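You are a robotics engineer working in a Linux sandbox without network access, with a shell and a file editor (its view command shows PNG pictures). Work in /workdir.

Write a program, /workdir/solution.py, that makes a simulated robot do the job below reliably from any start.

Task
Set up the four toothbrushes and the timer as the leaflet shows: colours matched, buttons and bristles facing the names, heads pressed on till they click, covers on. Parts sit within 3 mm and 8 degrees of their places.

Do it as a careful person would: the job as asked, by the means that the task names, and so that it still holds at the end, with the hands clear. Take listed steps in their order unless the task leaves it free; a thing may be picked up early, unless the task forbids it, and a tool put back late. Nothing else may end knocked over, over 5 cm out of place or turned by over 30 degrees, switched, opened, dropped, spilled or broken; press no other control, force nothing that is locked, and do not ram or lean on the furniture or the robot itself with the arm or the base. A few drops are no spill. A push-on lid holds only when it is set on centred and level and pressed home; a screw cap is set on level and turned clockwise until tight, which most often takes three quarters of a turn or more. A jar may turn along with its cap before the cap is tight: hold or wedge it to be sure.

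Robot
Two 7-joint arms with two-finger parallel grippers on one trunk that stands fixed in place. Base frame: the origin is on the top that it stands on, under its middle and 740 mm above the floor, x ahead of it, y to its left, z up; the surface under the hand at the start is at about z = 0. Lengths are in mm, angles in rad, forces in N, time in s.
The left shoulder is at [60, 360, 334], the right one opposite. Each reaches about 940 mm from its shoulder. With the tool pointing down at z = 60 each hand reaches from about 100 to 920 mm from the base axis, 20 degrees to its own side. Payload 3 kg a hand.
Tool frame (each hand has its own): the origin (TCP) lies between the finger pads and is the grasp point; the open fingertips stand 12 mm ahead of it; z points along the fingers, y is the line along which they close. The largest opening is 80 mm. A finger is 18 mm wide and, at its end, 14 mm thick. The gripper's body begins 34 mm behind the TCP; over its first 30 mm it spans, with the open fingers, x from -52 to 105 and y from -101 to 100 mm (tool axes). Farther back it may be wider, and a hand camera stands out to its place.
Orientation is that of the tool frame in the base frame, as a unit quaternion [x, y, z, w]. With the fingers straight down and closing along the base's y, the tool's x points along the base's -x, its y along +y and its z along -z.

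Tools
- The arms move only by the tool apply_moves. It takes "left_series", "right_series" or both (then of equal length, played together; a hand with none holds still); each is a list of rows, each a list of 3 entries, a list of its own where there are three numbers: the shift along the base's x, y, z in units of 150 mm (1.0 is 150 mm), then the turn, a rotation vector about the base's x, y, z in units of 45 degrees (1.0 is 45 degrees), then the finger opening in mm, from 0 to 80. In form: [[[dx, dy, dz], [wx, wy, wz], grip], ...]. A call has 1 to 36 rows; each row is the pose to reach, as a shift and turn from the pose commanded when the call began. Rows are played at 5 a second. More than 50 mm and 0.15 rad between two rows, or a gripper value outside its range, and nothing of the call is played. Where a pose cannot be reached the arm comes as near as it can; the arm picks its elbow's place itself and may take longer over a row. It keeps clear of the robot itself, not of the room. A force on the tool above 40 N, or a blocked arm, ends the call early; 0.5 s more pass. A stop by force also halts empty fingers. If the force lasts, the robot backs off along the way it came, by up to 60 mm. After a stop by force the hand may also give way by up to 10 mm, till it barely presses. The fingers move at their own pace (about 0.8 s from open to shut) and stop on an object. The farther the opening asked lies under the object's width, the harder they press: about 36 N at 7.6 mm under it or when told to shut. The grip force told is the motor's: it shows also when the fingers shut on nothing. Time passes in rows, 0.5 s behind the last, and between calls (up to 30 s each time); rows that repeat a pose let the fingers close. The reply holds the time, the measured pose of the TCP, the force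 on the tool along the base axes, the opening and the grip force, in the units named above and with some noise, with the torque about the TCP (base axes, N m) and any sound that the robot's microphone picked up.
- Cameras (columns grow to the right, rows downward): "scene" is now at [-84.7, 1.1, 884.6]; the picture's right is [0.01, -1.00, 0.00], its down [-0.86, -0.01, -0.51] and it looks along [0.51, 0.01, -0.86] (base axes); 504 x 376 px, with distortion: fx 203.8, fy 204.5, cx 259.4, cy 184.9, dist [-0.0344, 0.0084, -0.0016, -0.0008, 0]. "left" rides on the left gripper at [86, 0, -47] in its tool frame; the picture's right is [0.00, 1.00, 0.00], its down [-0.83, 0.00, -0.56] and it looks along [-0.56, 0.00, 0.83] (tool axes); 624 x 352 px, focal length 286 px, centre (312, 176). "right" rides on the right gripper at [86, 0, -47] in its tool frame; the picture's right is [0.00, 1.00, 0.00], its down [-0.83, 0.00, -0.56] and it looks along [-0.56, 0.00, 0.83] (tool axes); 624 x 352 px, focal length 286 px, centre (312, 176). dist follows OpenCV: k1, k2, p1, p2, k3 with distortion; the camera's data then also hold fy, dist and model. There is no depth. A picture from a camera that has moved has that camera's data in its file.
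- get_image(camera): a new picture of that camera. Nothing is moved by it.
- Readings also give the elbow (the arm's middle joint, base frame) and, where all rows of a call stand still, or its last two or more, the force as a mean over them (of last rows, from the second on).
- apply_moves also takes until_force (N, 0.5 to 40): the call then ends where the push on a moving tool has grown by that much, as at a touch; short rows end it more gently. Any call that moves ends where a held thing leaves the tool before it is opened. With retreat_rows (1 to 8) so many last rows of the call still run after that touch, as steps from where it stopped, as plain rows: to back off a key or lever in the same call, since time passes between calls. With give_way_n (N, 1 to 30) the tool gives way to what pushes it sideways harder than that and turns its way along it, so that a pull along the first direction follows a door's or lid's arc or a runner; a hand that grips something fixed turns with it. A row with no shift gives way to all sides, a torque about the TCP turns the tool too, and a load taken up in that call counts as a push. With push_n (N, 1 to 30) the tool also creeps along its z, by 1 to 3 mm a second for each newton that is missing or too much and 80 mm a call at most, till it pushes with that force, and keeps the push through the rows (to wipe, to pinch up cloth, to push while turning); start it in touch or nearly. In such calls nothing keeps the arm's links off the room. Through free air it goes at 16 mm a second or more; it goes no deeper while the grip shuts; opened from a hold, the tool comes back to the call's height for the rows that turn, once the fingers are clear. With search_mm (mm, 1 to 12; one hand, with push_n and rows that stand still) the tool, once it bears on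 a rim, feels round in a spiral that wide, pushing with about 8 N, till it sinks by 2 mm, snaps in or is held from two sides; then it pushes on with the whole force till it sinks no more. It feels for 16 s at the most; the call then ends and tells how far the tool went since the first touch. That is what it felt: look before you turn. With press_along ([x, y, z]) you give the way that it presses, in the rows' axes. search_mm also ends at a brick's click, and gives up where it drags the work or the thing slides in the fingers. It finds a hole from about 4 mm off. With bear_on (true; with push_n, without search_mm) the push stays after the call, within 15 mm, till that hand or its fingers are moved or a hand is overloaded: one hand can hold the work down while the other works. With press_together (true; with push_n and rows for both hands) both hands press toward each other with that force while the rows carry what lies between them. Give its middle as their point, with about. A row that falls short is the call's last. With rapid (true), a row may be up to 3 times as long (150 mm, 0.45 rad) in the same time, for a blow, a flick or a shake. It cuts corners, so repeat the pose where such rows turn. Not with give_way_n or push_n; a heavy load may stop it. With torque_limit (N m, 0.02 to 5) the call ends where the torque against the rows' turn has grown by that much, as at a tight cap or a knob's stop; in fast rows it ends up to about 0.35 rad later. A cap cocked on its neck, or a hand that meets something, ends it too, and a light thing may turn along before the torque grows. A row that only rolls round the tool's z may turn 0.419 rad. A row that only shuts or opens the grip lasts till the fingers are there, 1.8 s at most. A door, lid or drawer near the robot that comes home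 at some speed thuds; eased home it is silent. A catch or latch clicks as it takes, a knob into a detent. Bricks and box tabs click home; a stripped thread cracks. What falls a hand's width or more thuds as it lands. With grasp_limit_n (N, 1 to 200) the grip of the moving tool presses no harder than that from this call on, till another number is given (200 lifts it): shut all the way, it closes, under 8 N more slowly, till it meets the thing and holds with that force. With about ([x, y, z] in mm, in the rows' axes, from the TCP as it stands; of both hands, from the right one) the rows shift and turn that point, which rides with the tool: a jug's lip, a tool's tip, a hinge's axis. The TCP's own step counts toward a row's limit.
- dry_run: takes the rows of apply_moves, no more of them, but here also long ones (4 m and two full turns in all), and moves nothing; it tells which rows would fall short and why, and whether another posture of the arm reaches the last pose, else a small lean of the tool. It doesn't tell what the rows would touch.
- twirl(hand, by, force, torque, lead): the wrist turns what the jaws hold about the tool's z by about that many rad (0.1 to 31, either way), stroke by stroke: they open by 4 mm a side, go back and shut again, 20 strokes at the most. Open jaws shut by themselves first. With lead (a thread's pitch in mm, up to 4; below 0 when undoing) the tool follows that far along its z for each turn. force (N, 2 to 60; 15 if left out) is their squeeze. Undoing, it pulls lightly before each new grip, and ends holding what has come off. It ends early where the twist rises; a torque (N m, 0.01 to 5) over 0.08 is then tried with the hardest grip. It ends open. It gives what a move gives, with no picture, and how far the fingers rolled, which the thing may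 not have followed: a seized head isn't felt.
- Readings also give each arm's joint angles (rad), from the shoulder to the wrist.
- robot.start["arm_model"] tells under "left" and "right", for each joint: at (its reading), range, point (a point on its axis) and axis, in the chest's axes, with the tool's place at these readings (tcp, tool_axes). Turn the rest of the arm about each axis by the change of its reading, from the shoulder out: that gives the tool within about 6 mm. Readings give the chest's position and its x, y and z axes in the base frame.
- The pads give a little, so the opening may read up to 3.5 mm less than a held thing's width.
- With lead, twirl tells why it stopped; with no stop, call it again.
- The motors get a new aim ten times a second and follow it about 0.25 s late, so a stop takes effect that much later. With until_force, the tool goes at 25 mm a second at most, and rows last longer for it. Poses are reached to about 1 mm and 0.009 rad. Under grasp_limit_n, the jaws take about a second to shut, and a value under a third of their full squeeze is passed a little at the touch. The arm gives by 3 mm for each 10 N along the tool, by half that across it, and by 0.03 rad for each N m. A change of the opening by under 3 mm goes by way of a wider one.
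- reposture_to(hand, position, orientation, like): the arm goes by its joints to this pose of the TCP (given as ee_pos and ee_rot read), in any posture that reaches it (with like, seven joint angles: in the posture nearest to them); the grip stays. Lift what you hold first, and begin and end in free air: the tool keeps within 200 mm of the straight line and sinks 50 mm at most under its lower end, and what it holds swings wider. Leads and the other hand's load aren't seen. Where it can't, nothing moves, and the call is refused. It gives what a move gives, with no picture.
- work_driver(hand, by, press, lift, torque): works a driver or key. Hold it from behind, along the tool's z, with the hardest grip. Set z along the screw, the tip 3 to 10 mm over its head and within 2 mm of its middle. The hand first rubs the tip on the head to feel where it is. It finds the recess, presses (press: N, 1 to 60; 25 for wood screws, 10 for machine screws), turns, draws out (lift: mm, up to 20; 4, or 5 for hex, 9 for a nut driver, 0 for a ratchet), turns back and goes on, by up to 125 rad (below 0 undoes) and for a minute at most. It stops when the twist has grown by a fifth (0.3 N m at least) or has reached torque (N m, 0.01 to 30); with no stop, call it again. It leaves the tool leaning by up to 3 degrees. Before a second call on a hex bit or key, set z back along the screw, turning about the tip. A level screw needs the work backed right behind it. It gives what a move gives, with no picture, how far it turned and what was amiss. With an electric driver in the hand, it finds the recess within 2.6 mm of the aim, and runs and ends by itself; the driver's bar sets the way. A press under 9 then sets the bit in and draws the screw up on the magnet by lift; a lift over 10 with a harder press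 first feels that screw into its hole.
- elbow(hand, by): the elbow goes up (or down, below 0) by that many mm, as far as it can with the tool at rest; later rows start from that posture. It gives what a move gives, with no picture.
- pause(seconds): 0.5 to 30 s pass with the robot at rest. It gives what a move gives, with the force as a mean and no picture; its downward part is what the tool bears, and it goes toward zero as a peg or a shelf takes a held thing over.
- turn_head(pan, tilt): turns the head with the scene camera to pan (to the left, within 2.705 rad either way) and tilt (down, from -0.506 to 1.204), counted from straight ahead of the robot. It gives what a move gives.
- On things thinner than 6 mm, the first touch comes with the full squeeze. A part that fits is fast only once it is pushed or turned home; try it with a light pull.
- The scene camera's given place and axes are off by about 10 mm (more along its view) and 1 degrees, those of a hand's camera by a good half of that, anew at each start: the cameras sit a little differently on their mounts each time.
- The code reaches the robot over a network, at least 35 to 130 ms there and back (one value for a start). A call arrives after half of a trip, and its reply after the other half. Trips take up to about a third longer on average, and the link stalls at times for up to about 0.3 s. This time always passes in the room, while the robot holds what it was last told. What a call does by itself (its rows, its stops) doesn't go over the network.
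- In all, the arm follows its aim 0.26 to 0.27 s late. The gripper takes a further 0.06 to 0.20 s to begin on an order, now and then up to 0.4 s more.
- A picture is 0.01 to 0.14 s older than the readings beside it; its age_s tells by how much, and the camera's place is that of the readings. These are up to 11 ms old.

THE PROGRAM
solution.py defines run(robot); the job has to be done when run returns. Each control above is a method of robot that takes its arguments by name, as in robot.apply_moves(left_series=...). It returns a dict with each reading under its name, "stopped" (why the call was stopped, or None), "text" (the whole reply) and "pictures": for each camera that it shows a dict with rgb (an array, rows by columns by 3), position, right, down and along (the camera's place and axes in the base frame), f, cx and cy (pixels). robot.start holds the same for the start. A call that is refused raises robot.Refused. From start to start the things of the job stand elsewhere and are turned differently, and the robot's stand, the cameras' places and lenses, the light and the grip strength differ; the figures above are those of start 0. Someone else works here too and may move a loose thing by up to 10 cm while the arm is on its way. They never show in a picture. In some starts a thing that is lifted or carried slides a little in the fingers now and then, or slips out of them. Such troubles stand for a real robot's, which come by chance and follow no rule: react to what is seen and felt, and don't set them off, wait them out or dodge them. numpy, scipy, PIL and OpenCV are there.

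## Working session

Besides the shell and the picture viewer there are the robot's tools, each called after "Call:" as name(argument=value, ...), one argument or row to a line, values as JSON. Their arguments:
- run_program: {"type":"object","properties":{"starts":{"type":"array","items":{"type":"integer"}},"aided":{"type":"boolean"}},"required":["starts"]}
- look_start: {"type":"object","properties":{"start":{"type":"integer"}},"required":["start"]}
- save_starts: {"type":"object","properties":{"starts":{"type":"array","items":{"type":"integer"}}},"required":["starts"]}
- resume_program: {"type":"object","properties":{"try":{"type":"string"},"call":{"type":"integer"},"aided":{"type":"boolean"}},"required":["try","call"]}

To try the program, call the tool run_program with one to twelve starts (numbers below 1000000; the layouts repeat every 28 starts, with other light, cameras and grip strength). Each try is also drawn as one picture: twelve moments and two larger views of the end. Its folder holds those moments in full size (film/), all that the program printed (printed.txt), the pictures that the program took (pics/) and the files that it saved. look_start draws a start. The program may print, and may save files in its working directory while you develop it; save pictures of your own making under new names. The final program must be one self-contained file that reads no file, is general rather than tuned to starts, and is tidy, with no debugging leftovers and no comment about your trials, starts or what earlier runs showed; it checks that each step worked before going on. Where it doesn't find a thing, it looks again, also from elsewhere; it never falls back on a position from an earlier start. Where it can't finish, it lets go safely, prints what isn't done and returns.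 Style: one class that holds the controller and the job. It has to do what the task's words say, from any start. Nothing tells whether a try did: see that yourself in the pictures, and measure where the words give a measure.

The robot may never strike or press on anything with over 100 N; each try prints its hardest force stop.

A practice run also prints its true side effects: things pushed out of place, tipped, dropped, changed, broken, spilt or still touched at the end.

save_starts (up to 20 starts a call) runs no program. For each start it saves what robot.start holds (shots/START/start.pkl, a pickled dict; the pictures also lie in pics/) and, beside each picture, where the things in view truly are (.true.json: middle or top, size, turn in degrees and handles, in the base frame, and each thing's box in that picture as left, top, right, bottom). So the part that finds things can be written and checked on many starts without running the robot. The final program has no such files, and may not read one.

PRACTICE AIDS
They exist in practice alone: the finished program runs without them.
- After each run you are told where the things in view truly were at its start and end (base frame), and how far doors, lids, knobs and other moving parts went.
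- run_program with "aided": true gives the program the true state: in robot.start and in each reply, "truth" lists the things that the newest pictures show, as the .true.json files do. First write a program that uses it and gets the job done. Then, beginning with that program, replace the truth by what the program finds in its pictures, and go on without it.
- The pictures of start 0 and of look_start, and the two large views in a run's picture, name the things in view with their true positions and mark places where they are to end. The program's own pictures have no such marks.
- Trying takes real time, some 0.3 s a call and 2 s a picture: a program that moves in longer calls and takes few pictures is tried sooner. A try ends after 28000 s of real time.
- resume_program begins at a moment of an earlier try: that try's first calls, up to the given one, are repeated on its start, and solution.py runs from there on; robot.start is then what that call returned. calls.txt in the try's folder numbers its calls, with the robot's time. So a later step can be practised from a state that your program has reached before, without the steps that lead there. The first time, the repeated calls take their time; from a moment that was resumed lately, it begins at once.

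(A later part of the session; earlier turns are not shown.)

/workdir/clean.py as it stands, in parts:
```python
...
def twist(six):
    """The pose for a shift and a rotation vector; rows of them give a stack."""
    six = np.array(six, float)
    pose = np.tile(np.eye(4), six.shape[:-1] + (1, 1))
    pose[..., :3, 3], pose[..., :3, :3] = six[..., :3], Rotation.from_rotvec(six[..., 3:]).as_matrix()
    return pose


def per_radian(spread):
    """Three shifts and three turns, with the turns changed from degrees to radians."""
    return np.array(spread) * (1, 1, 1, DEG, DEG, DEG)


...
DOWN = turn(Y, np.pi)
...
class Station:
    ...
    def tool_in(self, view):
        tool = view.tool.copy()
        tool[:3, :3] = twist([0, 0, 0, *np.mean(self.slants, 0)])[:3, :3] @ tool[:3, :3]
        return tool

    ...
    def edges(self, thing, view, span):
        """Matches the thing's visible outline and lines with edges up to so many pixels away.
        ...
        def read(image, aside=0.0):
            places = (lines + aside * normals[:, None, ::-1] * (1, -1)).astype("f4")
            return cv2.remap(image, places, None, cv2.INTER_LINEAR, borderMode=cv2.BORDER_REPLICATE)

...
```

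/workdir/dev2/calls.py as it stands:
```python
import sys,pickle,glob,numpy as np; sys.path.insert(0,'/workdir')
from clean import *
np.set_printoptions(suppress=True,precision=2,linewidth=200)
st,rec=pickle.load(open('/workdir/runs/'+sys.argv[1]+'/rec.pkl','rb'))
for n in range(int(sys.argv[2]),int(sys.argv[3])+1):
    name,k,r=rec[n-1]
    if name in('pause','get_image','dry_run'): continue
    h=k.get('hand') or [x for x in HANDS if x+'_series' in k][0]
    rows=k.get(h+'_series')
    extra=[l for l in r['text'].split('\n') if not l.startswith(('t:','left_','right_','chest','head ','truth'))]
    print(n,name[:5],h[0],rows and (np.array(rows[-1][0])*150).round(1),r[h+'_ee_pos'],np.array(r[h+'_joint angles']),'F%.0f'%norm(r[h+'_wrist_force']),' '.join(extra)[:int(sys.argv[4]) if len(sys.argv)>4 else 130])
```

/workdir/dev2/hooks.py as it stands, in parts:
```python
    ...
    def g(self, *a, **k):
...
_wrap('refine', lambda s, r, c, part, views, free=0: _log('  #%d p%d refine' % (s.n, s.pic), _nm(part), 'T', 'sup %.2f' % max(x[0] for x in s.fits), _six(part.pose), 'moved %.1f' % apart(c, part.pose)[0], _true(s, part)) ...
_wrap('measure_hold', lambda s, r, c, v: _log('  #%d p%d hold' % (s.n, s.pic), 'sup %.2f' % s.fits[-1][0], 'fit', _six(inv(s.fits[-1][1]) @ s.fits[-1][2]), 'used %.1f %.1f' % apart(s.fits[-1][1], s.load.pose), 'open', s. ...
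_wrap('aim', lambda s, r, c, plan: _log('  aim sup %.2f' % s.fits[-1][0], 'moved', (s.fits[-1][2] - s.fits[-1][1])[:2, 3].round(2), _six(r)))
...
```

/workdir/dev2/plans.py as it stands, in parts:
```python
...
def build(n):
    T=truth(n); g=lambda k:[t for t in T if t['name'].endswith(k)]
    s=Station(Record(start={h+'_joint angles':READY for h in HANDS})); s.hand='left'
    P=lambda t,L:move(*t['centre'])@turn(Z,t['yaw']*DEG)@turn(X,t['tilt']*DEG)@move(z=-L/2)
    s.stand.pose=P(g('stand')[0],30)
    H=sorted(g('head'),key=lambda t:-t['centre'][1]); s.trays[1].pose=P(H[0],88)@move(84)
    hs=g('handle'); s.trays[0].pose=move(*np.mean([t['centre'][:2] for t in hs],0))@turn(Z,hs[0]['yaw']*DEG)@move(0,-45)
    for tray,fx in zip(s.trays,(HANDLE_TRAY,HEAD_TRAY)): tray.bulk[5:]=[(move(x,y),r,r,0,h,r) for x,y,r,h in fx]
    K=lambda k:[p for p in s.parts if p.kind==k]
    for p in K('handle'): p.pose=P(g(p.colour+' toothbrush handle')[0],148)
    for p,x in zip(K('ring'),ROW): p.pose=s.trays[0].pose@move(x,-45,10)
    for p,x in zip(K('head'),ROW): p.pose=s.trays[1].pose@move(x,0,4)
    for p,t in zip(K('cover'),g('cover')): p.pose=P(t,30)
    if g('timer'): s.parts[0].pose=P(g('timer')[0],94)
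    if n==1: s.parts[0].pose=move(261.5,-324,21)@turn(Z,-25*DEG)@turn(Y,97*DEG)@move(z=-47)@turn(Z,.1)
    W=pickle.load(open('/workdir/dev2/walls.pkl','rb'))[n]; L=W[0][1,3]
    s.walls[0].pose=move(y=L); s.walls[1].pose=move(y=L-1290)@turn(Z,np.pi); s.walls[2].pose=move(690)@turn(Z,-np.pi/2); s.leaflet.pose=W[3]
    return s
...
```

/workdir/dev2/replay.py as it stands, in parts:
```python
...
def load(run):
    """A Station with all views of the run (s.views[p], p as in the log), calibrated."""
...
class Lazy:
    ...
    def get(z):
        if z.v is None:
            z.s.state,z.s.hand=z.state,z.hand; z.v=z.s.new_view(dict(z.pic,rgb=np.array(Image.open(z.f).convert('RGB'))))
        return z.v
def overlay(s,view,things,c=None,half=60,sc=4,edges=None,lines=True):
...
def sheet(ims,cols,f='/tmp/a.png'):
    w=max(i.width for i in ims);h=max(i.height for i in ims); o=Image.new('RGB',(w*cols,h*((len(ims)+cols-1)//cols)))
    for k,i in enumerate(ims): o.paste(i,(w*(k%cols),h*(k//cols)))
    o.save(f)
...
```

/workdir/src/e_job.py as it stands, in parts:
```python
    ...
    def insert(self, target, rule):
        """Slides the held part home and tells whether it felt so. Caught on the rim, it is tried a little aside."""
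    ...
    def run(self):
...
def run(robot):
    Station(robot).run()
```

```bash
cd /workdir; ./sm 023_start1023 | cut -c1-200 | head -24; grep -n "STEP head orange" runs/023_start1023/log.txt; ./sm 023_start1029 | cut -c1-200 | tail -16
```

```text
== 023_start1023
timer p #69 PRpurple16.9t r.81 r.76 h.67u1.4 a.77 h.76 a.81 I6T z0.5 r.73
handle b #120 PLblue5.1hand r.71 r.71 h.45 a.83 h.50 a.82 I4T z0.0 r.61
handle p #166 PLpink4.6hand r.69 r.68 h.53 a.83 h.53 a.85 I6T z0.2 r.66
handle g #208 PLgreen5.1han r.66 r.69 h.47 a.89 h.52 a.86 I6T z0.2 r.66
handle o #256 PLorange5.6ha r.72 r.69 h.55 a.88 h.55 a.87 I6T z0.1 r.65
ring b #298 r.54 r.63 r.71 r.72
ring b #310 PLblue3.3ring r.87 r.82 h.41 a.55 h.41 a.54 I6T z-0.3 r.67
ring p #352 PLpink2.7ring r.79 r.83 h.54 a.62 h.55 a.59 I6T z0.5 r.65
ring g #398 PLgreen5.7rin r.75 r.75 h.60 a.64 h.57 a.56 I6T z0.2 r.58
ring o #439 PLorange3.5ri r.82 r.83 h.70 a.73 h.71 a.69 I6T z-0.1 r.63
head b #483 PRblue2.7head r.36 r.41 h.69 a.38 h.68 a.40 I7Tc z-0.1 r.68
head p #528 PRpink2.1head r.35 r.38 h.69 a.63 h.66 a.71 I7Tc z0.2 r.64
head g #573 PRgreen4.9hea r.37 r.38 h.65 a.47 h.65 a.61 I7Tc z-0.2 r.70
head o #617 PRorange14.2h r.39 r.42 h.59 a.52 h.61 a.55 I8F z16.1 r.42
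cover b #671 PRblue1.9cove r.60 r.61 h.55u1.8 a.59 h.45 a.61 I6T z-0.2 r.56
cover p #717 PRpink4.9cove r.67 r.64 h.52u1.8 a.64 h.50 a.64 I6T z-0.6 r.57
cover g #758 PRgreen6.5cov r.71 r.67 h.49u1.3 a.57 h.42 a.54 I6T z1.1 r.56
cover o #802 PRorange12.6c r.60 r.66 h.33 a.22 h.29 a.13 !!the cover does not go in
cover o #915 PRorange7.2co h.37 a.17 h.40 a.09 !!the cover does not go in
cover o #1030 PRNone6.3cove h.41 a.41 h.42 a.42 r.72
cover o #1045 PRorange9.8co r.65 r.56 h.50u1.3 a.54 h.53 a.39 !!the cover does not go in
cover o #1183 PRorange4.8co h.48 a.54 h.50 a.35 !!the cover does not go in
cover o #1293 PRNone2.2cove h.39 a.39 h.45 a.45 r.65
176:STEP head orange #617 t=819
cover b #666 PRblue3.0cove r.65 r.68 h.64 a.64 h.62 a.68 I6T z-0.3 r.76
cover p #708 PRpink2.9cove r.57 r.60 h.52u1.8 a.71 h.52 a.68 I20T z-0.2 r.58
cover g #767 PRgreen2.8cov r.47 r.52 h.51u1.3 a.57 h.58u1.3 a.56 I33F z11.5 r.45
cover g #836 PLgreen1.3cov r.69 r.63 h.59u2.0 a.67 h.59 a.61 I6T z2.1 r.59
cover o #881 PRorange3.4co r.61 r.59 !!a part slipped out of the fingers r.13 r.57 Fco
cover o #956 PRorange4.8co r.26 !!the cover is not where it was seen r.12 r.43 r.72 Fco r.78
cover o #1027 !!the cover cannot be reached
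cover o #1062 !!the cover cannot be reached
cover o #1095 !!the cover cannot be reached
cover o #1128 !!the cover cannot be reached
cover o #1161 !!the cover cannot be reached
cover o #1195 !!the cover cannot be reached
cover o #1229 !!the cover cannot be reached
cover o #1263 !!the cover cannot be reached
cover o #1296 !!the cover cannot be reached
cover o #1330 !!the cover cannot be reached
```

```bash
cd /workdir; W=200 ./lg 023_start1023 176 194; python3 dev2/calls.py 023_start1023 636 671 200 | cut -c1-330
```

```text
STEP head orange #617 t=819
  plan ('right', 'orange', (14.2), '[0 0 70 -23.5 23.5 87.8]') head 1.3s
  #623 p107 refine head:white T sup 0.39 [356.7 -353.4 4.0 0 0 -87.7] moved 0.3 
  #627 p108 refine head:white T sup 0.42 [356.7 -353.5 4.0 0 0 -88.2] moved 0.1 
  refused ('reposture_to',) it found no way there; nothing moved [-0.78, -0.43, 1.16, 2.66, 0.44, 1.78, 0.3]
  refused ('reposture_to',) it found no way there; nothing moved [-0.4, -1.34, 0.75, 2.8, 0.89, 2.09, 0.33]
  #651 p110 hold sup 0.59 fit [-0.2 -0.2 -0.5 -0.1 0.2 0] used 0 0 open 11.6 
  aim sup 0.52 moved [-0.  -0.1] [181.5 -165.3 134.0 0 0 -115.9]
  #656 p111 hold sup 0.61 fit [-0.2 -0.1 -0.5 -0.1 0.3 0] used 0 0 open 11.6 
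  aim sup 0.55 moved [0.1 0.2] [181.6 -165.2 134.0 0 0 -115.9]
  insert False calls 8 click False err [0.3 0.6 16.1 0 0.1 0]
  #671 p113 refine head:white T sup 0.42 [179.3 -164.3 134.0 0 0 -116.2] moved 2.4 
STEP cover blue #671 t=880
  plan ('right', 'blue', (1.9), '[0 0 24.0 0 0 180]') cover 2.7s
  #683 p114 refine cover:aqua T sup 0.60 [393.2 -101.3 0 0 0 5.5] moved 0.4 
  #687 p115 refine cover:aqua T sup 0.61 [393.2 -101.3 0 0 0 5.2] moved 0.1 
  #700 p117 hold sup 0.55 fit [-1.7 0 -0.3 0 3.4 0] used 1.8 3.4 open 19.7 
  aim sup 0.59 moved [ 0.1 -0.2] [276.4 38.3 186.0 0 0 64.1]
636 apply r [0. 0. 0.] [358.3, -353.4, 74.2] [-1.15  0.34  1.08  2.66 -0.41  0.92  0.3 ] F1 right joints allow a turn about the tool's z of: [1.92, -4.538]
639 apply r [  0.   0. 110.] [357.4, -354.7, 185.0] [-2.    0.41  2.    2.65 -0.34  1.25  0.3 ] F0 right joints allow a turn about the tool's z of: [1.92, -4.538]
640 repos r None [287.2, -147.6, 231.9] [-1.13  0.55  1.65  2.46  0.03  1.49  0.26] F1 
641 repos r None [287.5, -187.7, 200.5] [-1.15  0.47  1.56  2.51  0.    1.48  0.26] F1 
642 apply r [-27.  -23.1  -9.4] [261.4, -208.7, 192.4] [-1.11  0.39  1.5   2.55  0.03  1.54  0.38] F0 right joints allow a turn about the tool's z of: [1.92, -4.887]
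643 apply r [-18.7 -21.2   1.8] [241.6, -232.2, 193.0] [-1.17  0.3   1.52  2.6   0.05  1.6   0.5 ] F1 right joints allow a turn about the tool's z of: [2.618, -5.061]
644 apply r [-10.1  -8.2  12.7] [231.8, -239.2, 206.4] [-1.46  0.32  1.79  2.64  0.07  1.61  0.68] F1 right joints allow a turn about the tool's z of: [1.571, -5.236]
645 apply r [-7.3 -1.8 15.9] [225.5, -241.9, 222.0] [-1.66  0.44  1.97  2.69  0.03  1.61  0.91] F1 right joints allow a turn about the tool's z of: [1.396, -5.411]
646 apply r [-6.4  9.7 19.7] [219.0, -231.4, 242.5] [-1.82  0.62  2.15  2.75  0.    1.56  1.13] F1 right joints allow a turn about the tool's z of: [1.222, -5.585]
647 apply r [-6.5 16.2 21.1] [212.5, -216.0, 264.5] [-1.91  0.78  2.29  2.81 -0.01  1.51  1.26] F1 right joints allow a turn about the tool's z of: [1.047, -5.585]
648 apply r [-11.2  24.   23.3] [199.0, -191.6, 287.1] [-1.96  0.94  2.45  2.88  0.01  1.43  1.36] F1 right joints allow a turn about the tool's z of: [0.873, -5.585]
649 apply r [-17.5  26.4  26.9] [183.3, -164.9, 313.5] [-1.92  1.11  2.57  2.93  0.01  1.33  1.42] F1 right joints allow a turn about the tool's z of: [0.873, -5.585]
652 apply r [ -0.4  -1.4 -71.4] [181.5, -165.9, 241.5] [-1.64  1.32  2.06  3.03 -0.53  1.26  1.71] F1 right joints allow a turn about the tool's z of: [0.349, -1.571]
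653 apply r [ 1.4 -0.3  0.7] [182.6, -165.8, 243.1] [-1.64  1.32  2.06  3.03 -0.52  1.26  1.71] F1 right joints allow a turn about the tool's z of: [0.349, -5.585]
654 apply r [ 0.3 -0.4 -0.9] [183.5, -166.1, 242.1] [-1.65  1.33  2.05  3.03 -0.53  1.26  1.7 ] F1 right joints allow a turn about the tool's z of: [0.349, -5.585]
657 apply r [ -0.3   0.8 -11.8] [183.3, -165.8, 229.4] [-1.6   1.37  1.96  3.03 -0.64  1.28  1.76] F1 right joints allow a turn about the tool's z of: [0.349, -0.698]
658 apply r [-0.3 -0.3  0.8] [183.2, -167.1, 230.2] [-1.6   1.39  1.96  3.03 -0.65  1.29  1.77] F1 right joints allow a turn about the tool's z of: [0.175, -0.698]
659 apply r [-0.2  1.  -0. ] [183.5, -165.4, 230.5] [-1.6   1.39  1.95  3.03 -0.65  1.29  1.78] F0 right joints allow a turn about the tool's z of: [0.175, -0.698]
660 apply r [-0.5 -0.7 -0.3] [182.3, -166.2, 230.4] [-1.6   1.39  1.96  3.03 -0.65  1.29  1.77] F1 right joints allow a turn about the tool's z of: [0.175, -0.698]
661 apply r [ 0.7  0.1 -0.2] [183.7, -166.1, 230.4] [-1.6   1.39  1.95  3.03 -0.65  1.29  1.77] F1 right joints allow a turn about the tool's z of: [0.175, -0.698]
662 apply r [ -0.7   0.  -32.2] [183.3, -166.6, 220.2] [-1.57  1.46  1.87  3.03 -0.75  1.33  1.83] F1 right hand out of reach, approached as far as the arm can: row 7 (row 7: the arm would meet the robot's body; short by 4.0 mm and 0.0 rad) right joints allow a turn about the tool's z of: [0.175, 0.0]
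663 apply r [ -0.3   0.5 -28. ] [183.3, -166.6, 220.3] [-1.57  1.46  1.87  3.03 -0.75  1.33  1.83] F1 right hand out of reach, approached as far as the arm can: row 2 (row 2: the arm would meet the robot's body; short by 3.0 mm and 0.0 rad) right joints allow a turn about the tool's z of: [0.175, 0.0]
664 apply r [ -0.3   0.5 -28.1] [183.3, -166.6, 220.3] [-1.57  1.46  1.87  3.03 -0.75  1.33  1.83] F1 right hand out of reach, approached as far as the arm can: row 2 (row 2: the arm would meet the robot's body; short by 4.0 mm and 0.0 rad) right joints allow a turn about the tool's z of: [0.175, 0.0]
665 apply r [0. 0. 0.] [183.2, -166.6, 220.2] [-1.58  1.46  1.87  3.03 -0.75  1.33  1.83] F1 right joints allow a turn about the tool's z of: [0.175, 0.0]
666 apply r [18.1 -8.9 34.5] [202.4, -175.3, 255.3] [-1.61  1.41  2.02  2.96 -0.57  1.37  1.75] F0 right joints allow a turn about the tool's z of: [1.047, -5.585]
669 apply r [ 30.7 -15.9  59.9] [230.0, -191.2, 313.9] [-1.62  1.39  2.17  2.82 -0.42  1.5   1.7 ] F0 right joints allow a turn about the tool's z of: [1.047, -5.585]
```

```bash
cd /workdir; grep -h "insert False" runs/02*/log.txt | cut -c1-100; n=$(grep -n "STEP cover pink" runs/023_start1029/log.txt | cut -d: -f1); W=190 ./lg 023_start1029 $n $((n+75)) | grep -v "row [0-9]*" | head -64
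```

```text
  insert False calls 6 click False err [-0.5 0.3 9.4 -0.3 0.1 -0.1]
  insert False calls 6 click False err [-0.3 0.4 5.4 -0.0 0.1 0.2]
  insert False calls 8 click False err [0.9 0.1 0.0 -0.0 0.2 0.2]
  insert False calls 62 click False err [-0.3 2.4 17.5 -0.0 0.0 0.3]
  insert False calls 6 click False err [-0.5 1.8 17.0 0.3 0.1 0.0]
  insert False calls 13 click False err [0.5 0.1 5.8 0.2 0.1 0.1]
  insert False calls 20 click False err [0.3 1.1 5.4 -0.1 -0.1 -0.1]
  insert False calls 6 click False err [-0.4 0.3 6.3 0.2 0.1 -0.1]
  insert False calls 20 click False err [1.0 1.0 7.9 0.0 0.3 -0.1]
  insert False calls 8 click False err [0.3 0.6 16.1 0.0 0.1 0.0]
  insert False calls 6 click False err [0.1 0.1 4.9 -0.2 -0.4 0.1]
  insert False calls 33 click False err [0.5 -0.6 11.5 -0.0 -0.3 -0.1]
STEP cover pink #708 t=890
  plan ('right', 'pink', (2.9), '[0 0 24.0 0 0 180]') cover 1.5s
  #715 p121 refine cover:aqua T sup 0.57 [511.4 -228.0 0 0 0 -62.3] moved 0.5 
  #720 p122 refine cover:aqua T sup 0.60 [511.6 -227.9 0 0 0 -62.8] moved 0.2 
  #736 p124 hold sup 0.52 fit [-1.7 -0.1 -0.4 -0.1 3.5 0] used 1.8 3.5 open 19.7 
  aim sup 0.71 moved [0.1 0.1] [361.9 137.9 186.0 0 0 -99.2]
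  #740 p125 hold sup 0.52 fit [-0.9 -0.2 -0.2 -0.1 1.9 0] used 0 0 open 19.7 
  aim sup 0.68 moved [-0.2 -0. ] [361.7 137.9 186.0 0 0 -99.2]
  insert True calls 20 click False err [-1.7 0.1 -0.2 0 0 -0.2]
  #767 p127 refine cover:aqua T sup 0.58 [361.6 139.4 186.0 0 0 -99.6] moved 1.5 
STEP cover green #767 t=955
  plan ('right', 'green', (2.8), '[0 0 24.0 23.5 0 178.5]') cover 1.4s
  #773 p128 refine cover:aqua T sup 0.47 [386.5 -291.5 4.0 0 0 -42.1] moved 0.7 
  #778 p129 refine cover:aqua T sup 0.52 [386.8 -291.6 4.0 0 0 -45.5] moved 0.3 
  #792 p131 hold sup 0.51 fit [1.3 -0.1 0.2 -0.1 -2.8 0] used 1.3 2.8 open 19.7 
  aim sup 0.57 moved [ 0. -0.] [343.3 27.8 186.0 0 0 -99.2]
  #796 p132 hold sup 0.58 fit [1.2 0 0.3 0 -3.1 0] used 1.3 3.1 open 19.7 
  aim sup 0.56 moved [ 0.4 -0.3] [343.8 27.5 186.0 0 0 -99.2]
  insert False calls 33 click False err [0.5 -0.6 11.5 0 -0.3 -0.1]
  #836 p134 refine cover:aqua T sup 0.45 [343.4 29.3 186.0 0 0 -99.0] moved 1.8 
STEP cover green #836 t=1026
  plan ('left', 'green', (1.3), '[0 0 24.0 0 0 0]') cover 1.6s
  #846 p135 refine cover:aqua T sup 0.69 [343.3 28.4 186.0 0 0 -98.5] moved 0.9 
  #850 p136 refine cover:aqua T sup 0.63 [343.4 28.4 186.0 0 0 -100.3] moved 0.1 
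  #864 p138 hold sup 0.59 fit [-0.7 0 1.8 0.1 1.3 0] used 2.0 1.3 open 19.5 
  aim sup 0.67 moved [0.3 0.5] [344.1 28.0 186.0 0 0 -99.2]
  #868 p139 hold sup 0.59 fit [0 0 -0.1 0.1 0.2 0] used 0 0 open 19.5 
  aim sup 0.61 moved [-0.2  0.2] [343.9 28.2 186.0 0 0 -99.2]
  insert True calls 6 click False err [0.8 0.9 2.1 -0.1 -0.1 0.1]
  #881 p141 refine cover:aqua T sup 0.59 [343.3 28.2 186.0 0 0 -99.1] moved 0.6 
STEP cover orange #881 t=1076
  plan ('right', 'orange', (3.4), '[0 0 24.0 0 0 0]') cover 0.5s
  #893 p142 refine cover:aqua T sup 0.61 [243.9 153.5 0 0 0 -25.5] moved 0.5 
  #897 p143 refine cover:aqua T sup 0.59 [244.0 153.5 0 0 0 -24.9] moved 0.1 
  #908 reposture_to stopped stopped the held thing left the tool; the commanded pose is now the measured heard snap z [245.4, 155.2, 181.1] F [-1.0, -0.4, 0.2] open 0
  #908 slip .1, 334.0] | chest axes: [[1.0, 0, 0], [0, 1.0, 0], [0, 0, 1.0]] | head pan, tilt: [0.021, 1.101] | stopped the held thing left the tool; the commanded pose is now the measured o
!! advance a part slipped out of the fingers
  #956 p158 refine cover:aqua T sup 0.13 [338.0 -23.8 180.4 0 0 -43.5] moved 3.7 
  #956 p158 refine cover:aqua T sup 0.57 [287.0 169.6 0 0 0 -14.4] moved 3.2 
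  find cover:aqua True [287.0 169.6 0 0 0 -14.4] 0.73
STEP cover orange #956 t=1186
  plan ('right', 'orange', (4.8), '[0 0 24.0 0 -15.0 0]') cover 0.2s
  #968 p159 refine cover:aqua T sup 0.26 [288.5 168.0 0 0 0 -5.6] moved 2.2 
!! advance the cover is not where it was seen
  #1018 p173 refine cover:aqua T sup 0.12 [337.9 -23.4 180.5 0 0 -44.5] moved 4.1 
  #1018 p173 refine cover:aqua T sup 0.43 [286.9 168.4 0 0 0 -13.8] moved 4.2 
  #1018 p173 refine cover:aqua T sup 0.72 [292.1 186.8 9.8 88.4 -15.6 -7.2] moved 4.4 
  find cover:aqua False [292.1 186.8 9.8 88.4 -15.6 -7.2] 0.76
  #1027 p176 refine cover:aqua T sup 0.78 [291.9 186.9 8.8 88.4 -11.9 -12.0] moved 4.6 
STEP cover orange #1027 t=1303
!! advance the cover cannot be reached
STEP cover orange #1062 t=1358
!! advance the cover cannot be reached
STEP cover orange #1095 t=1416
!! advance the cover cannot be reached
STEP cover orange #1128 t=1471
!! advance the cover cannot be reached
STEP cover orange #1161 t=1527
!! advance the cover cannot be reached
STEP cover orange #1195 t=1587
!! advance the cover cannot be reached
STEP cover orange #1229 t=1645
!! advance the cover cannot be reached
STEP cover orange #1263 t=1704
```

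```bash
cd /workdir; cat > /tmp/h.py <<'E'
import re,glob,numpy as np
from collections import defaultdict
rows=defaultdict(list)
for f in sorted(glob.glob('/workdir/runs/02[013]*/log.txt')):
    L=open(f).read().splitlines(); kind=None; run=f.split('/')[-2]
    for i,l in enumerate(L):
        if l.startswith('  plan'): g=re.search(r"'\[(.*?)\]'",l)[1]; kind=l.split()[-2]; k=0
        if ' hold sup' in l:
            fit=np.array(re.search(r'fit \[(.*?)\]',l)[1].split(),float); u=float(re.search(r'used (\S+)',l)[1]); k+=1
            ins=next((x for x in L[i:i+30] if x.startswith('  insert') or x.startswith('!!') or x.startswith('STEP')),'')
            if u and max(abs(fit[:2]))>0.8: rows[kind].append((run[:3]+run[9:],k,l.split()[1],g.replace('.0',''),fit.tolist(),(re.search('TRUE (.*)',l) or [0,''])[1],ins[9:70].replace(' click False','').replace('calls ','')))
for k,v in rows.items():
    print(k,len(v))
    for r in v: print('  ',*r)
E
python3 /tmp/h.py | cut -c1-190
```

```text
handle 32
   0200 1 p29 0 0 119 17.6 -7.3 134.1 [0.6, -0.9, 0.7, -0.1, -0.3, -0.0] d[ 1.  -0.3  0.5] yaw 11.0 True 6 err [0.1 -0.6 0.8 -0.0 -0.3 -0.0]
   0200 1 p36 0 0 119 0 -0 105 [1.0, -1.1, 0.6, -0.4, -0.2, 0.0] d[ 0.1 -0.6  0.5] yaw 13.0 tilt 1 True 6 err [-0.5 0.0 0.7 -0.1 0.1 -0.1]
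   0200 2 p62 0 0 119 17.6 -7.3 134.1 [1.6, -1.3, 0.5, -0.6, -0.7, -0.0] d[1.1 0.3 1.1] yaw 17.0 True 6 err [1.2 -1.9 0.7 -0.6 -0.2 -0.0]
   0201 1 p52 0 0 119 -5.9 14.2 44.7 [-0.6, 1.1, 0.3, 0.4, 0.1, 0.0] d[-0.1 -0.4  0.7] yaw -53.0 tilt 1 True 6 err [-0.3 -0.1 0.2 0.1 0.1 0.2]
   02014 1 p36 0 0 119 -7.9 13.6 59.6 [1.5, -1.1, -0.4, -0.4, -0.3, 0.0] d[-0.5 -0.6 -0.7] yaw -164.0 tilt 1 True 6 err [0.3 0.6 -0.4 0.0 -0.2 0.1]
   02014 1 p61 0 0 119 15.7 -9.1 119.2 [-0.5, -1.5, 0.2, -0.5, 0.1, -0.0] d[-0.5  0.9  0.6] yaw -171.0 e the stand is not where it was seen
   02014 1 p67 0 0.1 118.6 15.6 -9.8 119.2 [-1.9, 3.6, 0.2, 1.9, 1.0, 0.0] d[-0.4  0.9  0.2] yaw -171.0 tilt 3 True 3 err [-1.0 0.8 0.5 0.1 0.0 0.1]
   02018 2 p51 0 0 119 0 -0 75 [0.3, -1.2, 0.5, -0.5, 0.0, 0.0] d[0.3 0.4 0.2] yaw 178.0 True 6 err [-0.5 -0.0 0.2 -0.2 -0.1 0.2]
   02019 1 p29 0 0 119 -5.9 14.2 44.7 [-0.2, 1.4, -0.6, 0.5, 0.3, 0.0] d[ 0.1 -1.  -0.9] yaw -120.0 True 6 err [-0.6 0.7 -0.8 0.3 0.4 -0.1]
   02019 1 p50 0 0 119 -15.7 9.1 119.2 [0.1, -1.9, -1.2, -1.0, -0.1, -0.0] d[ 0.7 -0.  -0.9] yaw -113.0 tilt 1 True 6 err [-0.9 -0.2 -0.5 -0.1 -0.1 -0.0]
   02019 1 p61 0 0 119 -17.6 7.3 134.1 [-1.1, -0.8, 0.0, -0.4, 0.4, -0.0] d[0.4 0.3 0.5] yaw -124.0 True 6 err [-0.5 0.2 -0.0 0.1 0.1 -0.1]
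   0203 1 p29 0 0 119 0 -0 90 [-1.4, -1.2, -1.2, -0.6, 0.5, -0.0] d[-0.1 -0.7  0.2] yaw 44.0 True 6 err [-0.1 0.2 -0.0 0.3 0.3 0.3]
   0203 1 p61 0 0 119 15.7 -9.1 119.2 [0.6, -1.2, 0.3, -0.5, -0.3, -0.0] d[ 0.6 -0.   0.7] yaw 49.0 True 6 err [0.6 -0.3 0.3 -0.1 0.0 0.2]
   021119 1 p36 0 0 119 -17.6 7.3 134.1 [0.8, 1.2, -0.4, 0.3, -0.3, 0.6] d[-0.3 -0.3 -0.7] yaw 139.0 tilt 1 True 6 err [-0.5 0.5 -0.4 0.2 0.2 0.1]
   021148 1 p36 0 0 119 -7.9 13.6 59.6 [0.6, -1.1, 0.1, -0.4, -0.1, 0.0] d[-0.   0.1  0.1] yaw -128.0 tilt 1 True 6 err [0.4 -0.2 0.4 -0.2 -0.0 0.0]
   021148 1 p50 0 0 119 -7.9 13.6 59.6 [-0.3, -1.2, -3.7, -0.5, -0.1, -3.3] d[-0.3 -0.6 -1.1] yaw -122.0 tilt 1 True 6 err [0.9 0.7 -1.0 -0.0 -0.0 -0.2]
   021206 1 p36 0 0 119 -11.8 11.8 89.4 [1.0, -0.8, 0.3, -0.2, -0.2, -0.2] d[ 1.  -0.3  0.6] yaw 17.0 tilt 1 True 6 err [0.3 -0.1 0.6 0.1 0.0 0.1]
   021235 1 p63 0 0 119 -23.5 23.5 87.8 [-0.7, -1.6, -2.6, -0.5, 0.1, 6.1] d[-0.4  0.5 -0.3] yaw -174.0 tilt 1 True 6 err [1.1 0.5 -0.6 0.2 -0.1 0.0]
   02130 2 p48 0 0 119 -5.9 14.2 44.7 [0.4, -1.2, 0.1, -0.4, -0.2, 0.2] d[-0.6 -0.2  0.2] yaw 164.0 True 6 err [0.0 -0.2 -0.1 -0.2 0.1 -0.1]
   02130 1 p61 0 0 119 0 -0 135 [-1.0, -1.9, -3.4, -0.7, 0.5, 8.5] d[-0.  -0.5  0.8] yaw 164.0 tilt 1 True 6 err [-0.0 1.7 0.4 0.4 -0.2 -0.0]
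   02142 1 p29 0 0 119 -5.9 14.2 44.7 [1.2, 0.1, 0.1, -0.0, -0.6, 0.3] d[-0.2 -0.3 -0. ] yaw -167.0 tilt 1 True 6 err [-0.2 -0.6 0.2 0.1 0.1 0.2]
   02142 1 p36 0 0 119 -11.8 11.8 89.4 [-1.1, -0.8, 0.2, -0.3, 0.5, 0.3] d[ 0.  -0.1 -0.1] yaw -166.0 tilt 1 True 6 err [-0.4 -0.4 0.1 -0.2 -0.5 0.2]
   02157 1 p67 0 0 119 -11.8 11.8 89.4 [1.5, -1.0, 0.4, -0.3, -0.4, 0.7] d[ 0.  -0.3  0.8] yaw -53.0 tilt 1 True 6 err [-0.1 1.2 0.4 0.3 0.1 0.2]
   02189 1 p50 0 0 119 -5.9 14.2 44.7 [1.1, -0.5, -0.1, -0.1, -0.3, -0.1] d[-0.5  0.1 -0.5] yaw 44.0 True 6 err [0.8 0.2 0.2 0.1 -0.0 0.0]
   0231014 1 p50 0 0 119 -11.8 11.8 89.4 [0.5, -1.1, 0.7, -0.3, -0.3, 0.5]  True 6 err [0.5 0.3 0.5 0.1 -0.2 -0.3]
   0231019 1 p36 0 0 119 -11.8 11.8 89.4 [-1.1, -0.6, 0.2, -0.2, 0.3, 0.4]  True 6 err [0.7 0.5 0.5 0.2 -0.2 0.0]
   0231019 1 p50 0 0 119 -23.5 23.5 87.8 [1.3, -0.6, 0.8, -0.2, -0.5, -0.5]  True 3 err [-0.5 0.0 0.6 -0.1 -0.0 0.3]
   0231021 1 p36 0 0 119 -5.9 14.2 44.7 [-0.8, 1.4, -0.3, 0.2, 0.2, -0.5]  True 6 err [0.9 1.6 -0.3 0.2 -0.4 0.1]
   0231021 2 p44 0 0 119 -17.6 7.3 134.1 [0.3, 1.1, -0.7, 0.2, -0.1, 0.0]  True 13 err [-1.0 0.8 -0.7 0.2 -0.1 0.2]
   0231025 1 p50 0 0 119 -17.6 7.3 134.1 [0.9, -0.2, -2.0, -0.2, -0.4, 0.1]  True 6 err [-0.7 -0.8 0.8 0.2 -0.2 -0.1]
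   0231034 1 p29 0 0 119 5.9 -14.2 44.7 [1.7, -0.1, 0.1, 0.2, -0.6, -0.1]  True 6 err [0.5 -0.4 0.1 0.3 -0.1 0.0]
   0231034 1 p36 0 0 119 11.8 -11.8 89.4 [0.0, -0.9, -2.6, -0.3, 0.0, 3.4]  True 6 err [-0.1 -0.9 0.8 -0.0 0.1 0.0]
head 23
   0200 2 p97 0 0 70 0 -0 90 [0.1, 1.1, -0.5, 0.7, 0.1, -0.0] d[ 0.1 -0.4 -0.8] yaw 14.0 True 7 click True err [-0.4 0.4 -0.2 -0.2 0.2 0.1]
   0200 2 p104 0 0 70 0 -0 90 [0.1, 2.1, -2.3, 1.6, -0.2, 0.0] d[ 0.1  0.7 -3.2] yaw 13.0 True 7 click True err [0.1 0.9 -2.9 0.2 0.0 -0.2]
   02012 2 p90 0 0 70 0 -0 90 [-0.3, 1.1, -1.7, 0.8, -0.1, 0.0] d[ 0.3  0.5 -1.1] yaw 1.0 tilt 1 True 7 click True err [0.8 1.0 -1.5 0.2 -0.1 0.3]
   02019 1 p110 0 0 70 -0 -0 -90 [-0.0, 0.9, -3.0, 0.7, 0.1, -0.0] d[ 0.9 -0.5  4.1] yaw -118.0 tilt 1 True 7 click True err [-0.0 1.3 0.1 0.0 -0.1 0.2]
   02019 2 p111 0 0 70 -0 -0 -90 [-0.2, -2.6, -4.3, -2.1, 0.1, -0.0] d[ 0.2 -0.3 -0.4] yaw -118.0 tilt 2 True 7 click True err [-0.0 1.3 0.1 0.0 -0.1 0.2]
   0203 2 p105 0 0 70 -11.8 11.8 89.4 [0.1, 0.9, -1.1, 0.7, 0.0, -0.0] d[37.3 42.5 37. ] yaw 48.0 True 7 click True err [-0.3 0.6 -1.4 -0.0 -0.1 -0.0]
   021177 2 p117 0 0 70 0 -0 90 [-0.2, 1.0, -1.3, 0.7, 0.2, -0.0] d[ 0.5  0.  -1.6] yaw -158.0 tilt 1 True 7 click True err [-0.3 0.7 -1.2 0.3 0.0 0.4]
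   021177 2 p131 0 0 70 23.5 -23.5 87.8 [0.4, -1.2, 0.6, -1.1, -0.1, 0.0] d[-0.2 -0.4  0.8] yaw -158.0 True 7 click True err [0.7 0.4 0.9 -0.3 -0.2 0.1]
   021206 1 p96 0 0 70 -11.8 11.8 89.4 [0.1, 1.0, -1.5, 0.7, 0.0, -0.0] d[-172.9  238.7  238.6] yaw -90.0 True 7 click True err [0.4 0.4 -3.1 -0.2 -0.1 0.0]
   021206 1 p103 0 0 70 -11.8 11.8 89.4 [0.5, 1.3, -2.0, 1.0, -0.2, -0.0] d[-0.4  0.3 -2.3] yaw 17.0 True 7 click True err [0.3 1.3 -2.2 0.2 -0.4 0.2]
   021235 1 p102 0 0 70 0 -0 90 [0.1, 2.6, -2.7, 1.9, -0.1, -0.0] d[ 0.3 -0.6 -2.7] yaw 180.0 True 7 click True err [-0.6 0.7 -3.9 0.4 0.5 -0.1]
   021235 2 p124 0 0 70 -11.8 -11.8 -89.4 [-0.1, -1.4, -0.9, -1.2, -0.2, -0.0] d[-168.9    2.1   37.9] yaw 180.0 True 7 click True err [0.8 -0.5 -1.2 -0.2 0.0 0.0]
   02160 2 p90 0 0 70 0 -0 90 [0.2, 1.0, -0.7, 0.7, -0.3, 0.0] d[-0.2 -0.2 -0.5] yaw 129.0 True 7 click True err [0.4 -0.1 -1.0 -0.5 -0.1 0.0]
   02189 2 p97 0 0 70 -0 -0 -90 [0.0, -1.1, -1.5, -0.9, -0.2, -0.0] d[ 0.3 -0.1 -1.2] yaw 44.0 tilt 1 True 7 click True err [-0.2 0.2 -1.5 -0.2 -0.5 0.0]
   0231014 1 p92 0 0 70 0 -0 90 [-0.6, 1.5, -2.8, 1.1, 0.2, 0.0]  True 7 click True err [-1.0 0.7 -3.2 -0.4 0.0 -0.4]
   0231014 1 p106 0 0 70 -11.8 -11.8 -89.4 [0.4, -1.4, -0.3, -1.2, -0.3, -0.0]  True 7 click True err [0.0 0.4 -0.6 -0.0 0.1 -0.1]
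   0231019 2 p90 0 0 70 0 -0 90 [-0.0, 2.5, -3.6, 1.9, 0.2, -0.0]  True 7 click True err [-1.4 0.9 -3.5 0.4 -0.0 -0.4]
   0231029 1 p96 0 0 70 -0 -0 -90 [0.1, -1.3, -1.2, -1.0, 0.0, 0.0]  True 7 click True err [0.2 0.4 -1.3 0.1 -0.3 -0.0]
   0231029 1 p103 0 0 70 -11.8 11.8 89.4 [-0.3, -1.0, 1.7, -0.9, 0.1, -0.0]  True 7 click True err [-0.8 -0.1 -0.7 -0.3 -0.2 -0.4]
   0231029 2 p104 0 0 70 -11.8 11.8 89.4 [0.1, 1.1, -2.4, 0.9, -0.0, 0.0]  True 7 click True err [-0.8 -0.1 -0.7 -0.3 -0.2 -0.4]
   0231031 1 p96 0 0 70 -0 -0 -90 [-0.3, -1.9, -2.4, -1.5, 0.2, -0.0]  True 7 click True err [-1.3 0.2 -2.2 0.0 0.1 0.1]
   0231031 1 p103 0 0 70 -0 -0 -90 [-0.1, -2.0, -2.2, -1.7, 0.0, -0.0]  True 7 click True err [-0.5 0.3 -3.1 -0.1 -0.0 -0.1]
   0231031 2 p111 0 0 70 -11.8 -11.8 -89.4 [-0.1, -0.9, -0.9, -0.7, 0.1, 0.0]  True 7 click True err [0.2 0.1 -1.0 -0.2 0.2 0.0]
cover 40
   0200 1 p124 0 0 24 0 -0 0 [1.2, -0.0, -0.5, -0.0, -2.4, 0.0] d[ 0.7  0.5 -0.7] yaw -167.0 True 6 err [0.5 -0.6 -0.7 -0.0 -0.2 0.0]
   0200 1 p145 0 0 24 23.5 -0 178.5 [1.2, 0.1, 0.8, -0.0, -1.9, -0.0] d[0.5 0.4 0.8] yaw 13.0 True 5 err [1.3 0.4 0.9 -0.1 -0.2 -0.1]
   02012 1 p138 0 0 31 0 -0 0 [1.9, 0.4, -0.8, 0.2, -3.3, -0.0] d[ 1.6  0.9 -0.6] yaw 1.0 True 6 err [0.6 0.4 -0.9 0.0 -0.2 -0.0]
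   02018 1 p22 0 0 24 23.5 -0 178.5 [1.0, 0.0, 0.9, -0.1, -1.6, -0.0] d[-0.3  0.1  0.6] yaw 120.0 r purple #108 t=185
   02018 1 p140 0 0 24 23.5 23.5 -87.8 [-0.1, -1.5, 4.3, -2.8, 0.1, 0.0] d[ 0.6 -1.9  4. ] yaw 180.0 False 6 err [-0.5 0.3 9.4 -0.3 0.1 -0.1]
   02018 2 p141 0 0 24 23.5 23.5 -87.8 [0.2, -1.4, -3.8, -2.5, -0.1, -0.0] d[ 0.5 -0.6  0.5] yaw -180.0 tilt 3 False 6 err [-0.5 0.3 9.4 -0.3 0.1 -0.1]
   02018 1 p147 0 0 24 0 -0 0 [2.0, 0.3, -0.5, 0.1, -4.0, 0.0] d[-1.2 -0.6 -0.7] yaw -179.0 True 27 err [-0.1 -0.3 2.5 0.1 0.0 -0.1]
   02019 1 p131 0 0 24 0 -0 0 [1.3, -0.0, -0.7, -0.0, -2.7, 0.0] d[ 0.7  0.7 -0.5] yaw 62.0 True 20 err [1.5 0.3 -0.6 0.2 -0.1 -0.1]
   02019 1 p145 0 0 24 0 -0 0 [1.8, -0.3, 0.4, -0.2, -3.7, 0.0] d[-1.2 -0.6 -0.3] yaw -118.0 True 6 err [1.1 1.0 -0.3 -0.4 -0.3 -0.0]
   02022 1 p126 0 0 31 0 -0 0 [1.6, -0.1, -0.8, -0.0, -2.7, -0.0] d[ 1.6  0.4 -0.5] yaw -170.0 True 6 err [-1.3 0.3 -0.5 0.3 0.2 0.0]
   021119 1 p124 0 0 24 0 -0 0 [1.7, 0.0, -0.6, -0.0, -3.4, 0.0] d[ 1.3 -1.5 -0.3] yaw -42.0 True 20 err [0.6 2.5 -0.8 0.2 -0.2 0.2]
   021177 1 p137 0 0 24 0 -0 180 [-2.0, -0.4, -0.4, -0.1, 4.1, -0.0] d[-0.3 -0.5 -0.9] yaw -158.0 False 6 err [-0.3 0.4 5.4 -0.0 0.1 0.2]
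   021177 1 p144 0 0 24 0 -0 0 [2.0, 0.3, -0.5, -0.1, -4.5, 0.0] d[ 0.4  0.7 -1. ] yaw -158.0 True 6 err [0.1 -0.0 -0.0 -0.0 -0.2 -0.3]
   021177 1 p151 0 0 24 0 -0 0 [1.2, 0.4, -0.6, -0.0, -2.6, 0.0] d[ 1.2  0.4 -0.7] yaw -158.0 True 6 err [-0.3 0.1 -0.5 0.3 -0.1 -0.1]
   021235 2 p164 0 0 31 -23.5 -23.5 -87.8 [-0.0, -1.2, 0.0, -2.2, 0.1, -0.0] d[-0.2  1.3 -0.1] yaw 180.0 True 27 err [1.1 -1.6 0.2 -0.1 0.1 -0.0]
   02130 1 p137 0 0 24 0 -0 180 [-1.8, -0.1, -0.5, -0.1, 3.8, -0.0] d[ 0.9 -0.  -0.4] yaw 164.0 tilt 1 True 6 err [-0.2 -0.5 -0.6 0.3 0.5 0.4]
   02130 1 p163 0 0 31 0 -0 180 [-1.4, -0.0, -0.4, -0.0, 2.4, -0.0] d[-0.9  0.5 -0.1] yaw -16.0 True 6 err [0.1 0.5 -0.4 0.0 -0.3 0.2]
   02130 1 p170 -0 -5 24 35.2 35.2 -84.9 [-0.0, -1.3, -5.0, -3.5, 0.0, -0.0] d[ 0.3  0.1 -1.4] yaw 164.0 tilt 3 True 3 err [0.7 -1.3 -0.9 -0.0 -0.0 0.0]
   02157 1 p177 0 0 24 0 45 0 [0.9, 0.0, 1.4, 0.0, -1.5, -0.0] d[-0.3  0.3  1.2] yaw 126.0 True 6 err [-0.2 -0.3 1.6 -0.2 -0.2 -0.1]
   02160 1 p124 0 0 24 0 -0 0 [1.6, 0.4, -0.2, 0.0, -3.5, 0.0] d[ 0.8 -0.4 -1.1] yaw -51.0 True 13 err [0.7 -0.5 -0.5 0.1 -0.0 -0.0]
   02189 1 p124 0 0 24 0 -0 180 [-1.6, 0.2, -0.2, -0.1, 3.5, -0.0] d[-0.9 -0.1 -0. ] yaw -136.0 True 6 err [0.2 0.2 -0.3 -0.0 0.2 -0.1]
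   0231014 1 p143 0 0 24 0 -0 180 [1.2, -0.1, 1.7, -0.0, -1.7, -0.0]  True 6 err [0.8 0.5 1.7 -0.1 -0.1 -0.2]
   0231019 1 p124 0 0 24 0 -0 180 [-2.1, 0.1, -0.8, 0.1, 4.3, 0.0]  False 13 err [0.5 0.1 5.8 0.2 0.1 0.1]
   0231019 1 p152 0 0 24 23.5 -0 178.5 [1.1, 0.1, 1.3, 0.3, -1.8, -0.0]  True 6 err [0.8 0.0 1.2 0.3 -0.5 -0.0]
   0231021 1 p128 0 0 24 0 -0 0 [1.6, 0.1, -6.8, 0.1, -3.5, -0.0]  True 5 err [-0.0 -0.5 -0.2 -0.0 0.0 -0.3]
   0231021 1 p135 0 0 24 0 -0 180 [-2.0, 0.2, -0.7, 0.1, 4.0, 0.0]  False 20 err [0.3 1.1 5.4 -0.1 -0.1 -0.1]
   0231021 1 p142 0 0 24 0 -0 180 [-1.9, 0.3, -0.6, 0.2, 3.7, 0.0]  False 6 err [-0.4 0.3 6.3 0.2 0.1 -0.1]
   0231021 1 p149 0 0 24 0 -0 180 [-1.9, 0.3, -0.4, 0.1, 3.9, -0.0]  False 20 err [1.0 1.0 7.9 0.0 0.3 -0.1]
   0231021 1 p156 0 0 24 0 -0 180 [-1.8, 0.1, -0.7, 0.1, 3.8, 0.0]  True 25 err [-0.2 1.0 3.5 -0.5 -0.0 0.3]
   0231023 1 p117 0 0 24 0 -0 180 [-1.7, -0.0, -0.3, -0.0, 3.4, -0.0]  True 6 err [0.6 -1.2 -0.2 -0.0 0.2 0.0]
   0231023 1 p124 0 0 31 0 -0 0 [1.7, 0.1, -0.7, 0.1, -2.9, 0.0]  True 6 err [-0.2 -0.4 -0.6 -0.0 -0.1 -0.1]
   0231025 1 p124 0 0 24 0 -0 0 [-1.1, -0.2, 1.3, -0.0, 1.9, 0.0]  True 6 err [-0.2 -0.0 1.4 0.0 0.0 -0.1]
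   0231025 1 p131 0 0 24 0 -0 0 [2.1, 0.2, -0.3, 0.1, -4.2, 0.0]  False 6 err [0.1 0.1 4.9 -0.2 -0.4 0.1]
   0231025 1 p138 0 0 24 0 -0 0 [2.1, 0.1, 0.2, 0.2, -4.2, -0.0]  True 13 err [0.2 -1.2 0.1 -0.2 -0.4 -0.0]
   0231029 1 p124 0 0 24 0 -0 180 [-1.7, -0.1, -0.4, -0.1, 3.5, 0.0]  True 20 err [-1.7 0.1 -0.2 -0.0 -0.0 -0.2]
   0231029 1 p131 0 0 24 23.5 -0 178.5 [1.3, -0.1, 0.2, -0.1, -2.8, -0.0]  False 33 err [0.5 -0.6 11.5 -0.0 -0.3 -0.1]
   0231029 2 p132 0 0 24 23.5 -0 178.5 [1.2, -0.0, 0.3, 0.0, -3.1, -0.0]  False 33 err [0.5 -0.6 11.5 -0.0 -0.3 -0.1]
   0231031 1 p124 0 0 24 0 -0 180 [0.9, -0.0, 1.2, 0.1, -1.2, -0.0]  True 6 err [-1.8 0.1 1.5 -0.2 0.1 0.3]
   0231033 1 p131 0 0 31 0 -0 180 [-2.3, 0.1, -0.6, 0.1, 3.9, -0.0]  True 20 err [-0.3 1.7 3.2 0.0 0.4 -0.1]
   0231033 1 p138 0 0 31 0 -0 0 [1.9, -0.1, -0.6, -0.1, -3.4, -0.0]  True 6 err [0.4 -0.3 -0.7 -0.1 -0.0 0.0]
timer 7
   0201 2 p26 0 9 38 -69.3 -69.3 -69.3 [-0.4, -1.1, 0.8, -1.3, 0.1, -0.0] d[ 0.6 -0.9 -0.9] yaw -135.0 tilt 90 r purple #132 t=258
   0201 1 p38 -2.4 8.6 85.9 -38.7 -50.7 -67.7 [-0.3, -1.3, 0.1, -0.3, 0.2, -0.0] d[-0.8 -0.7  0.5] yaw 130.0 True 6 err [-0.5 0.5 0.4 0.1 0.3 -0.2]
   02019 1 p22 0 0 86 0 -0 135 [-0.8, 2.2, -2.4, 0.9, 0.1, 0.0] d[-1.   1.  -0.2] yaw 163.0 tilt 1 True 6 err [-0.7 -0.2 -0.5 -0.0 -0.3 -0.1]
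   02022 1 p22 0 0 86 42.8 -5.6 159.8 [-1.3, 0.8, -0.3, 0.6, 0.9, -0.0] d[-0.5  0.3 -0.2] yaw 141.0 tilt 1 True 3 err [-0.6 0.4 -0.4 0.1 0.3 0.0]
   0203 1 p22 0 0 86 58 -15.5 140 [0.9, -0.9, 1.6, -0.5, -0.5, 0.0] d[0.7 0.  1.9] yaw -68.0 tilt 1 True 6 err [1.3 -1.3 1.5 -0.0 0.1 0.0]
   021235 1 p22 0 0 86 -15.7 9.1 119.2 [3.0, -4.0, -0.5, -2.6, -2.1, 0.0] d[-0.8  0.9  1.7] yaw -53.0 tilt 4 True 6 err [-0.8 0.2 2.0 -0.1 0.2 -0.2]
   0231023 1 p22 -4.3 -2.5 86 11.8 -43.9 28.4 [1.1, 0.6, 0.5, 0.3, -0.7, 0.0]  True 6 err [-0.9 -0.9 0.5 0.4 0.1 0.1]
```

```bash
cd /workdir; cat > /tmp/o.py <<'E'
import sys; sys.path.insert(0,'/workdir/dev2')
from replay import *
ims=[]
for run,p,spin in (('023_start1021',135,180),('023_start1029',131,0),('023_start1029',117,0)):
    s=load(run); v=s.views[p].get(); c=[t for t in s.parts if t.kind=='cover'][0]
    line=[l for l in s.log[:[i for i,l in enumerate(s.log) if ' p%d hold'%p in l][0]] if l.startswith('  plan')][-1]; print(line)
    g=np.array(line.split("'[")[1].split(']')[0].split(),float); G=twist(per_radian(g))@inv(DOWN)
    c.pose=s.tool_in(v)@inv(G); s.things=[c]
    ims.append(overlay(s,v,[c],half=55,sc=4,lines=False)); ims.append(overlay(s,v,[c],half=55,sc=4,edges=s.edges(c,v,6)))
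sheet(ims[::2]+ims[1::2],3)
E
python3 /tmp/o.py
```

```text
  plan ('right', 'pink', np.float64(2.3), '[0.0 0.0 24.0 0.0 -0.0 180.0]') cover 1.1s
  plan ('right', 'green', np.float64(2.8), '[0.0 0.0 24.0 23.5 -0.0 178.5]') cover 1.4s
  plan ('right', 'blue', np.float64(3.0), '[0.0 0.0 24.0 0.0 -0.0 90.0]') cover 2.7s
```

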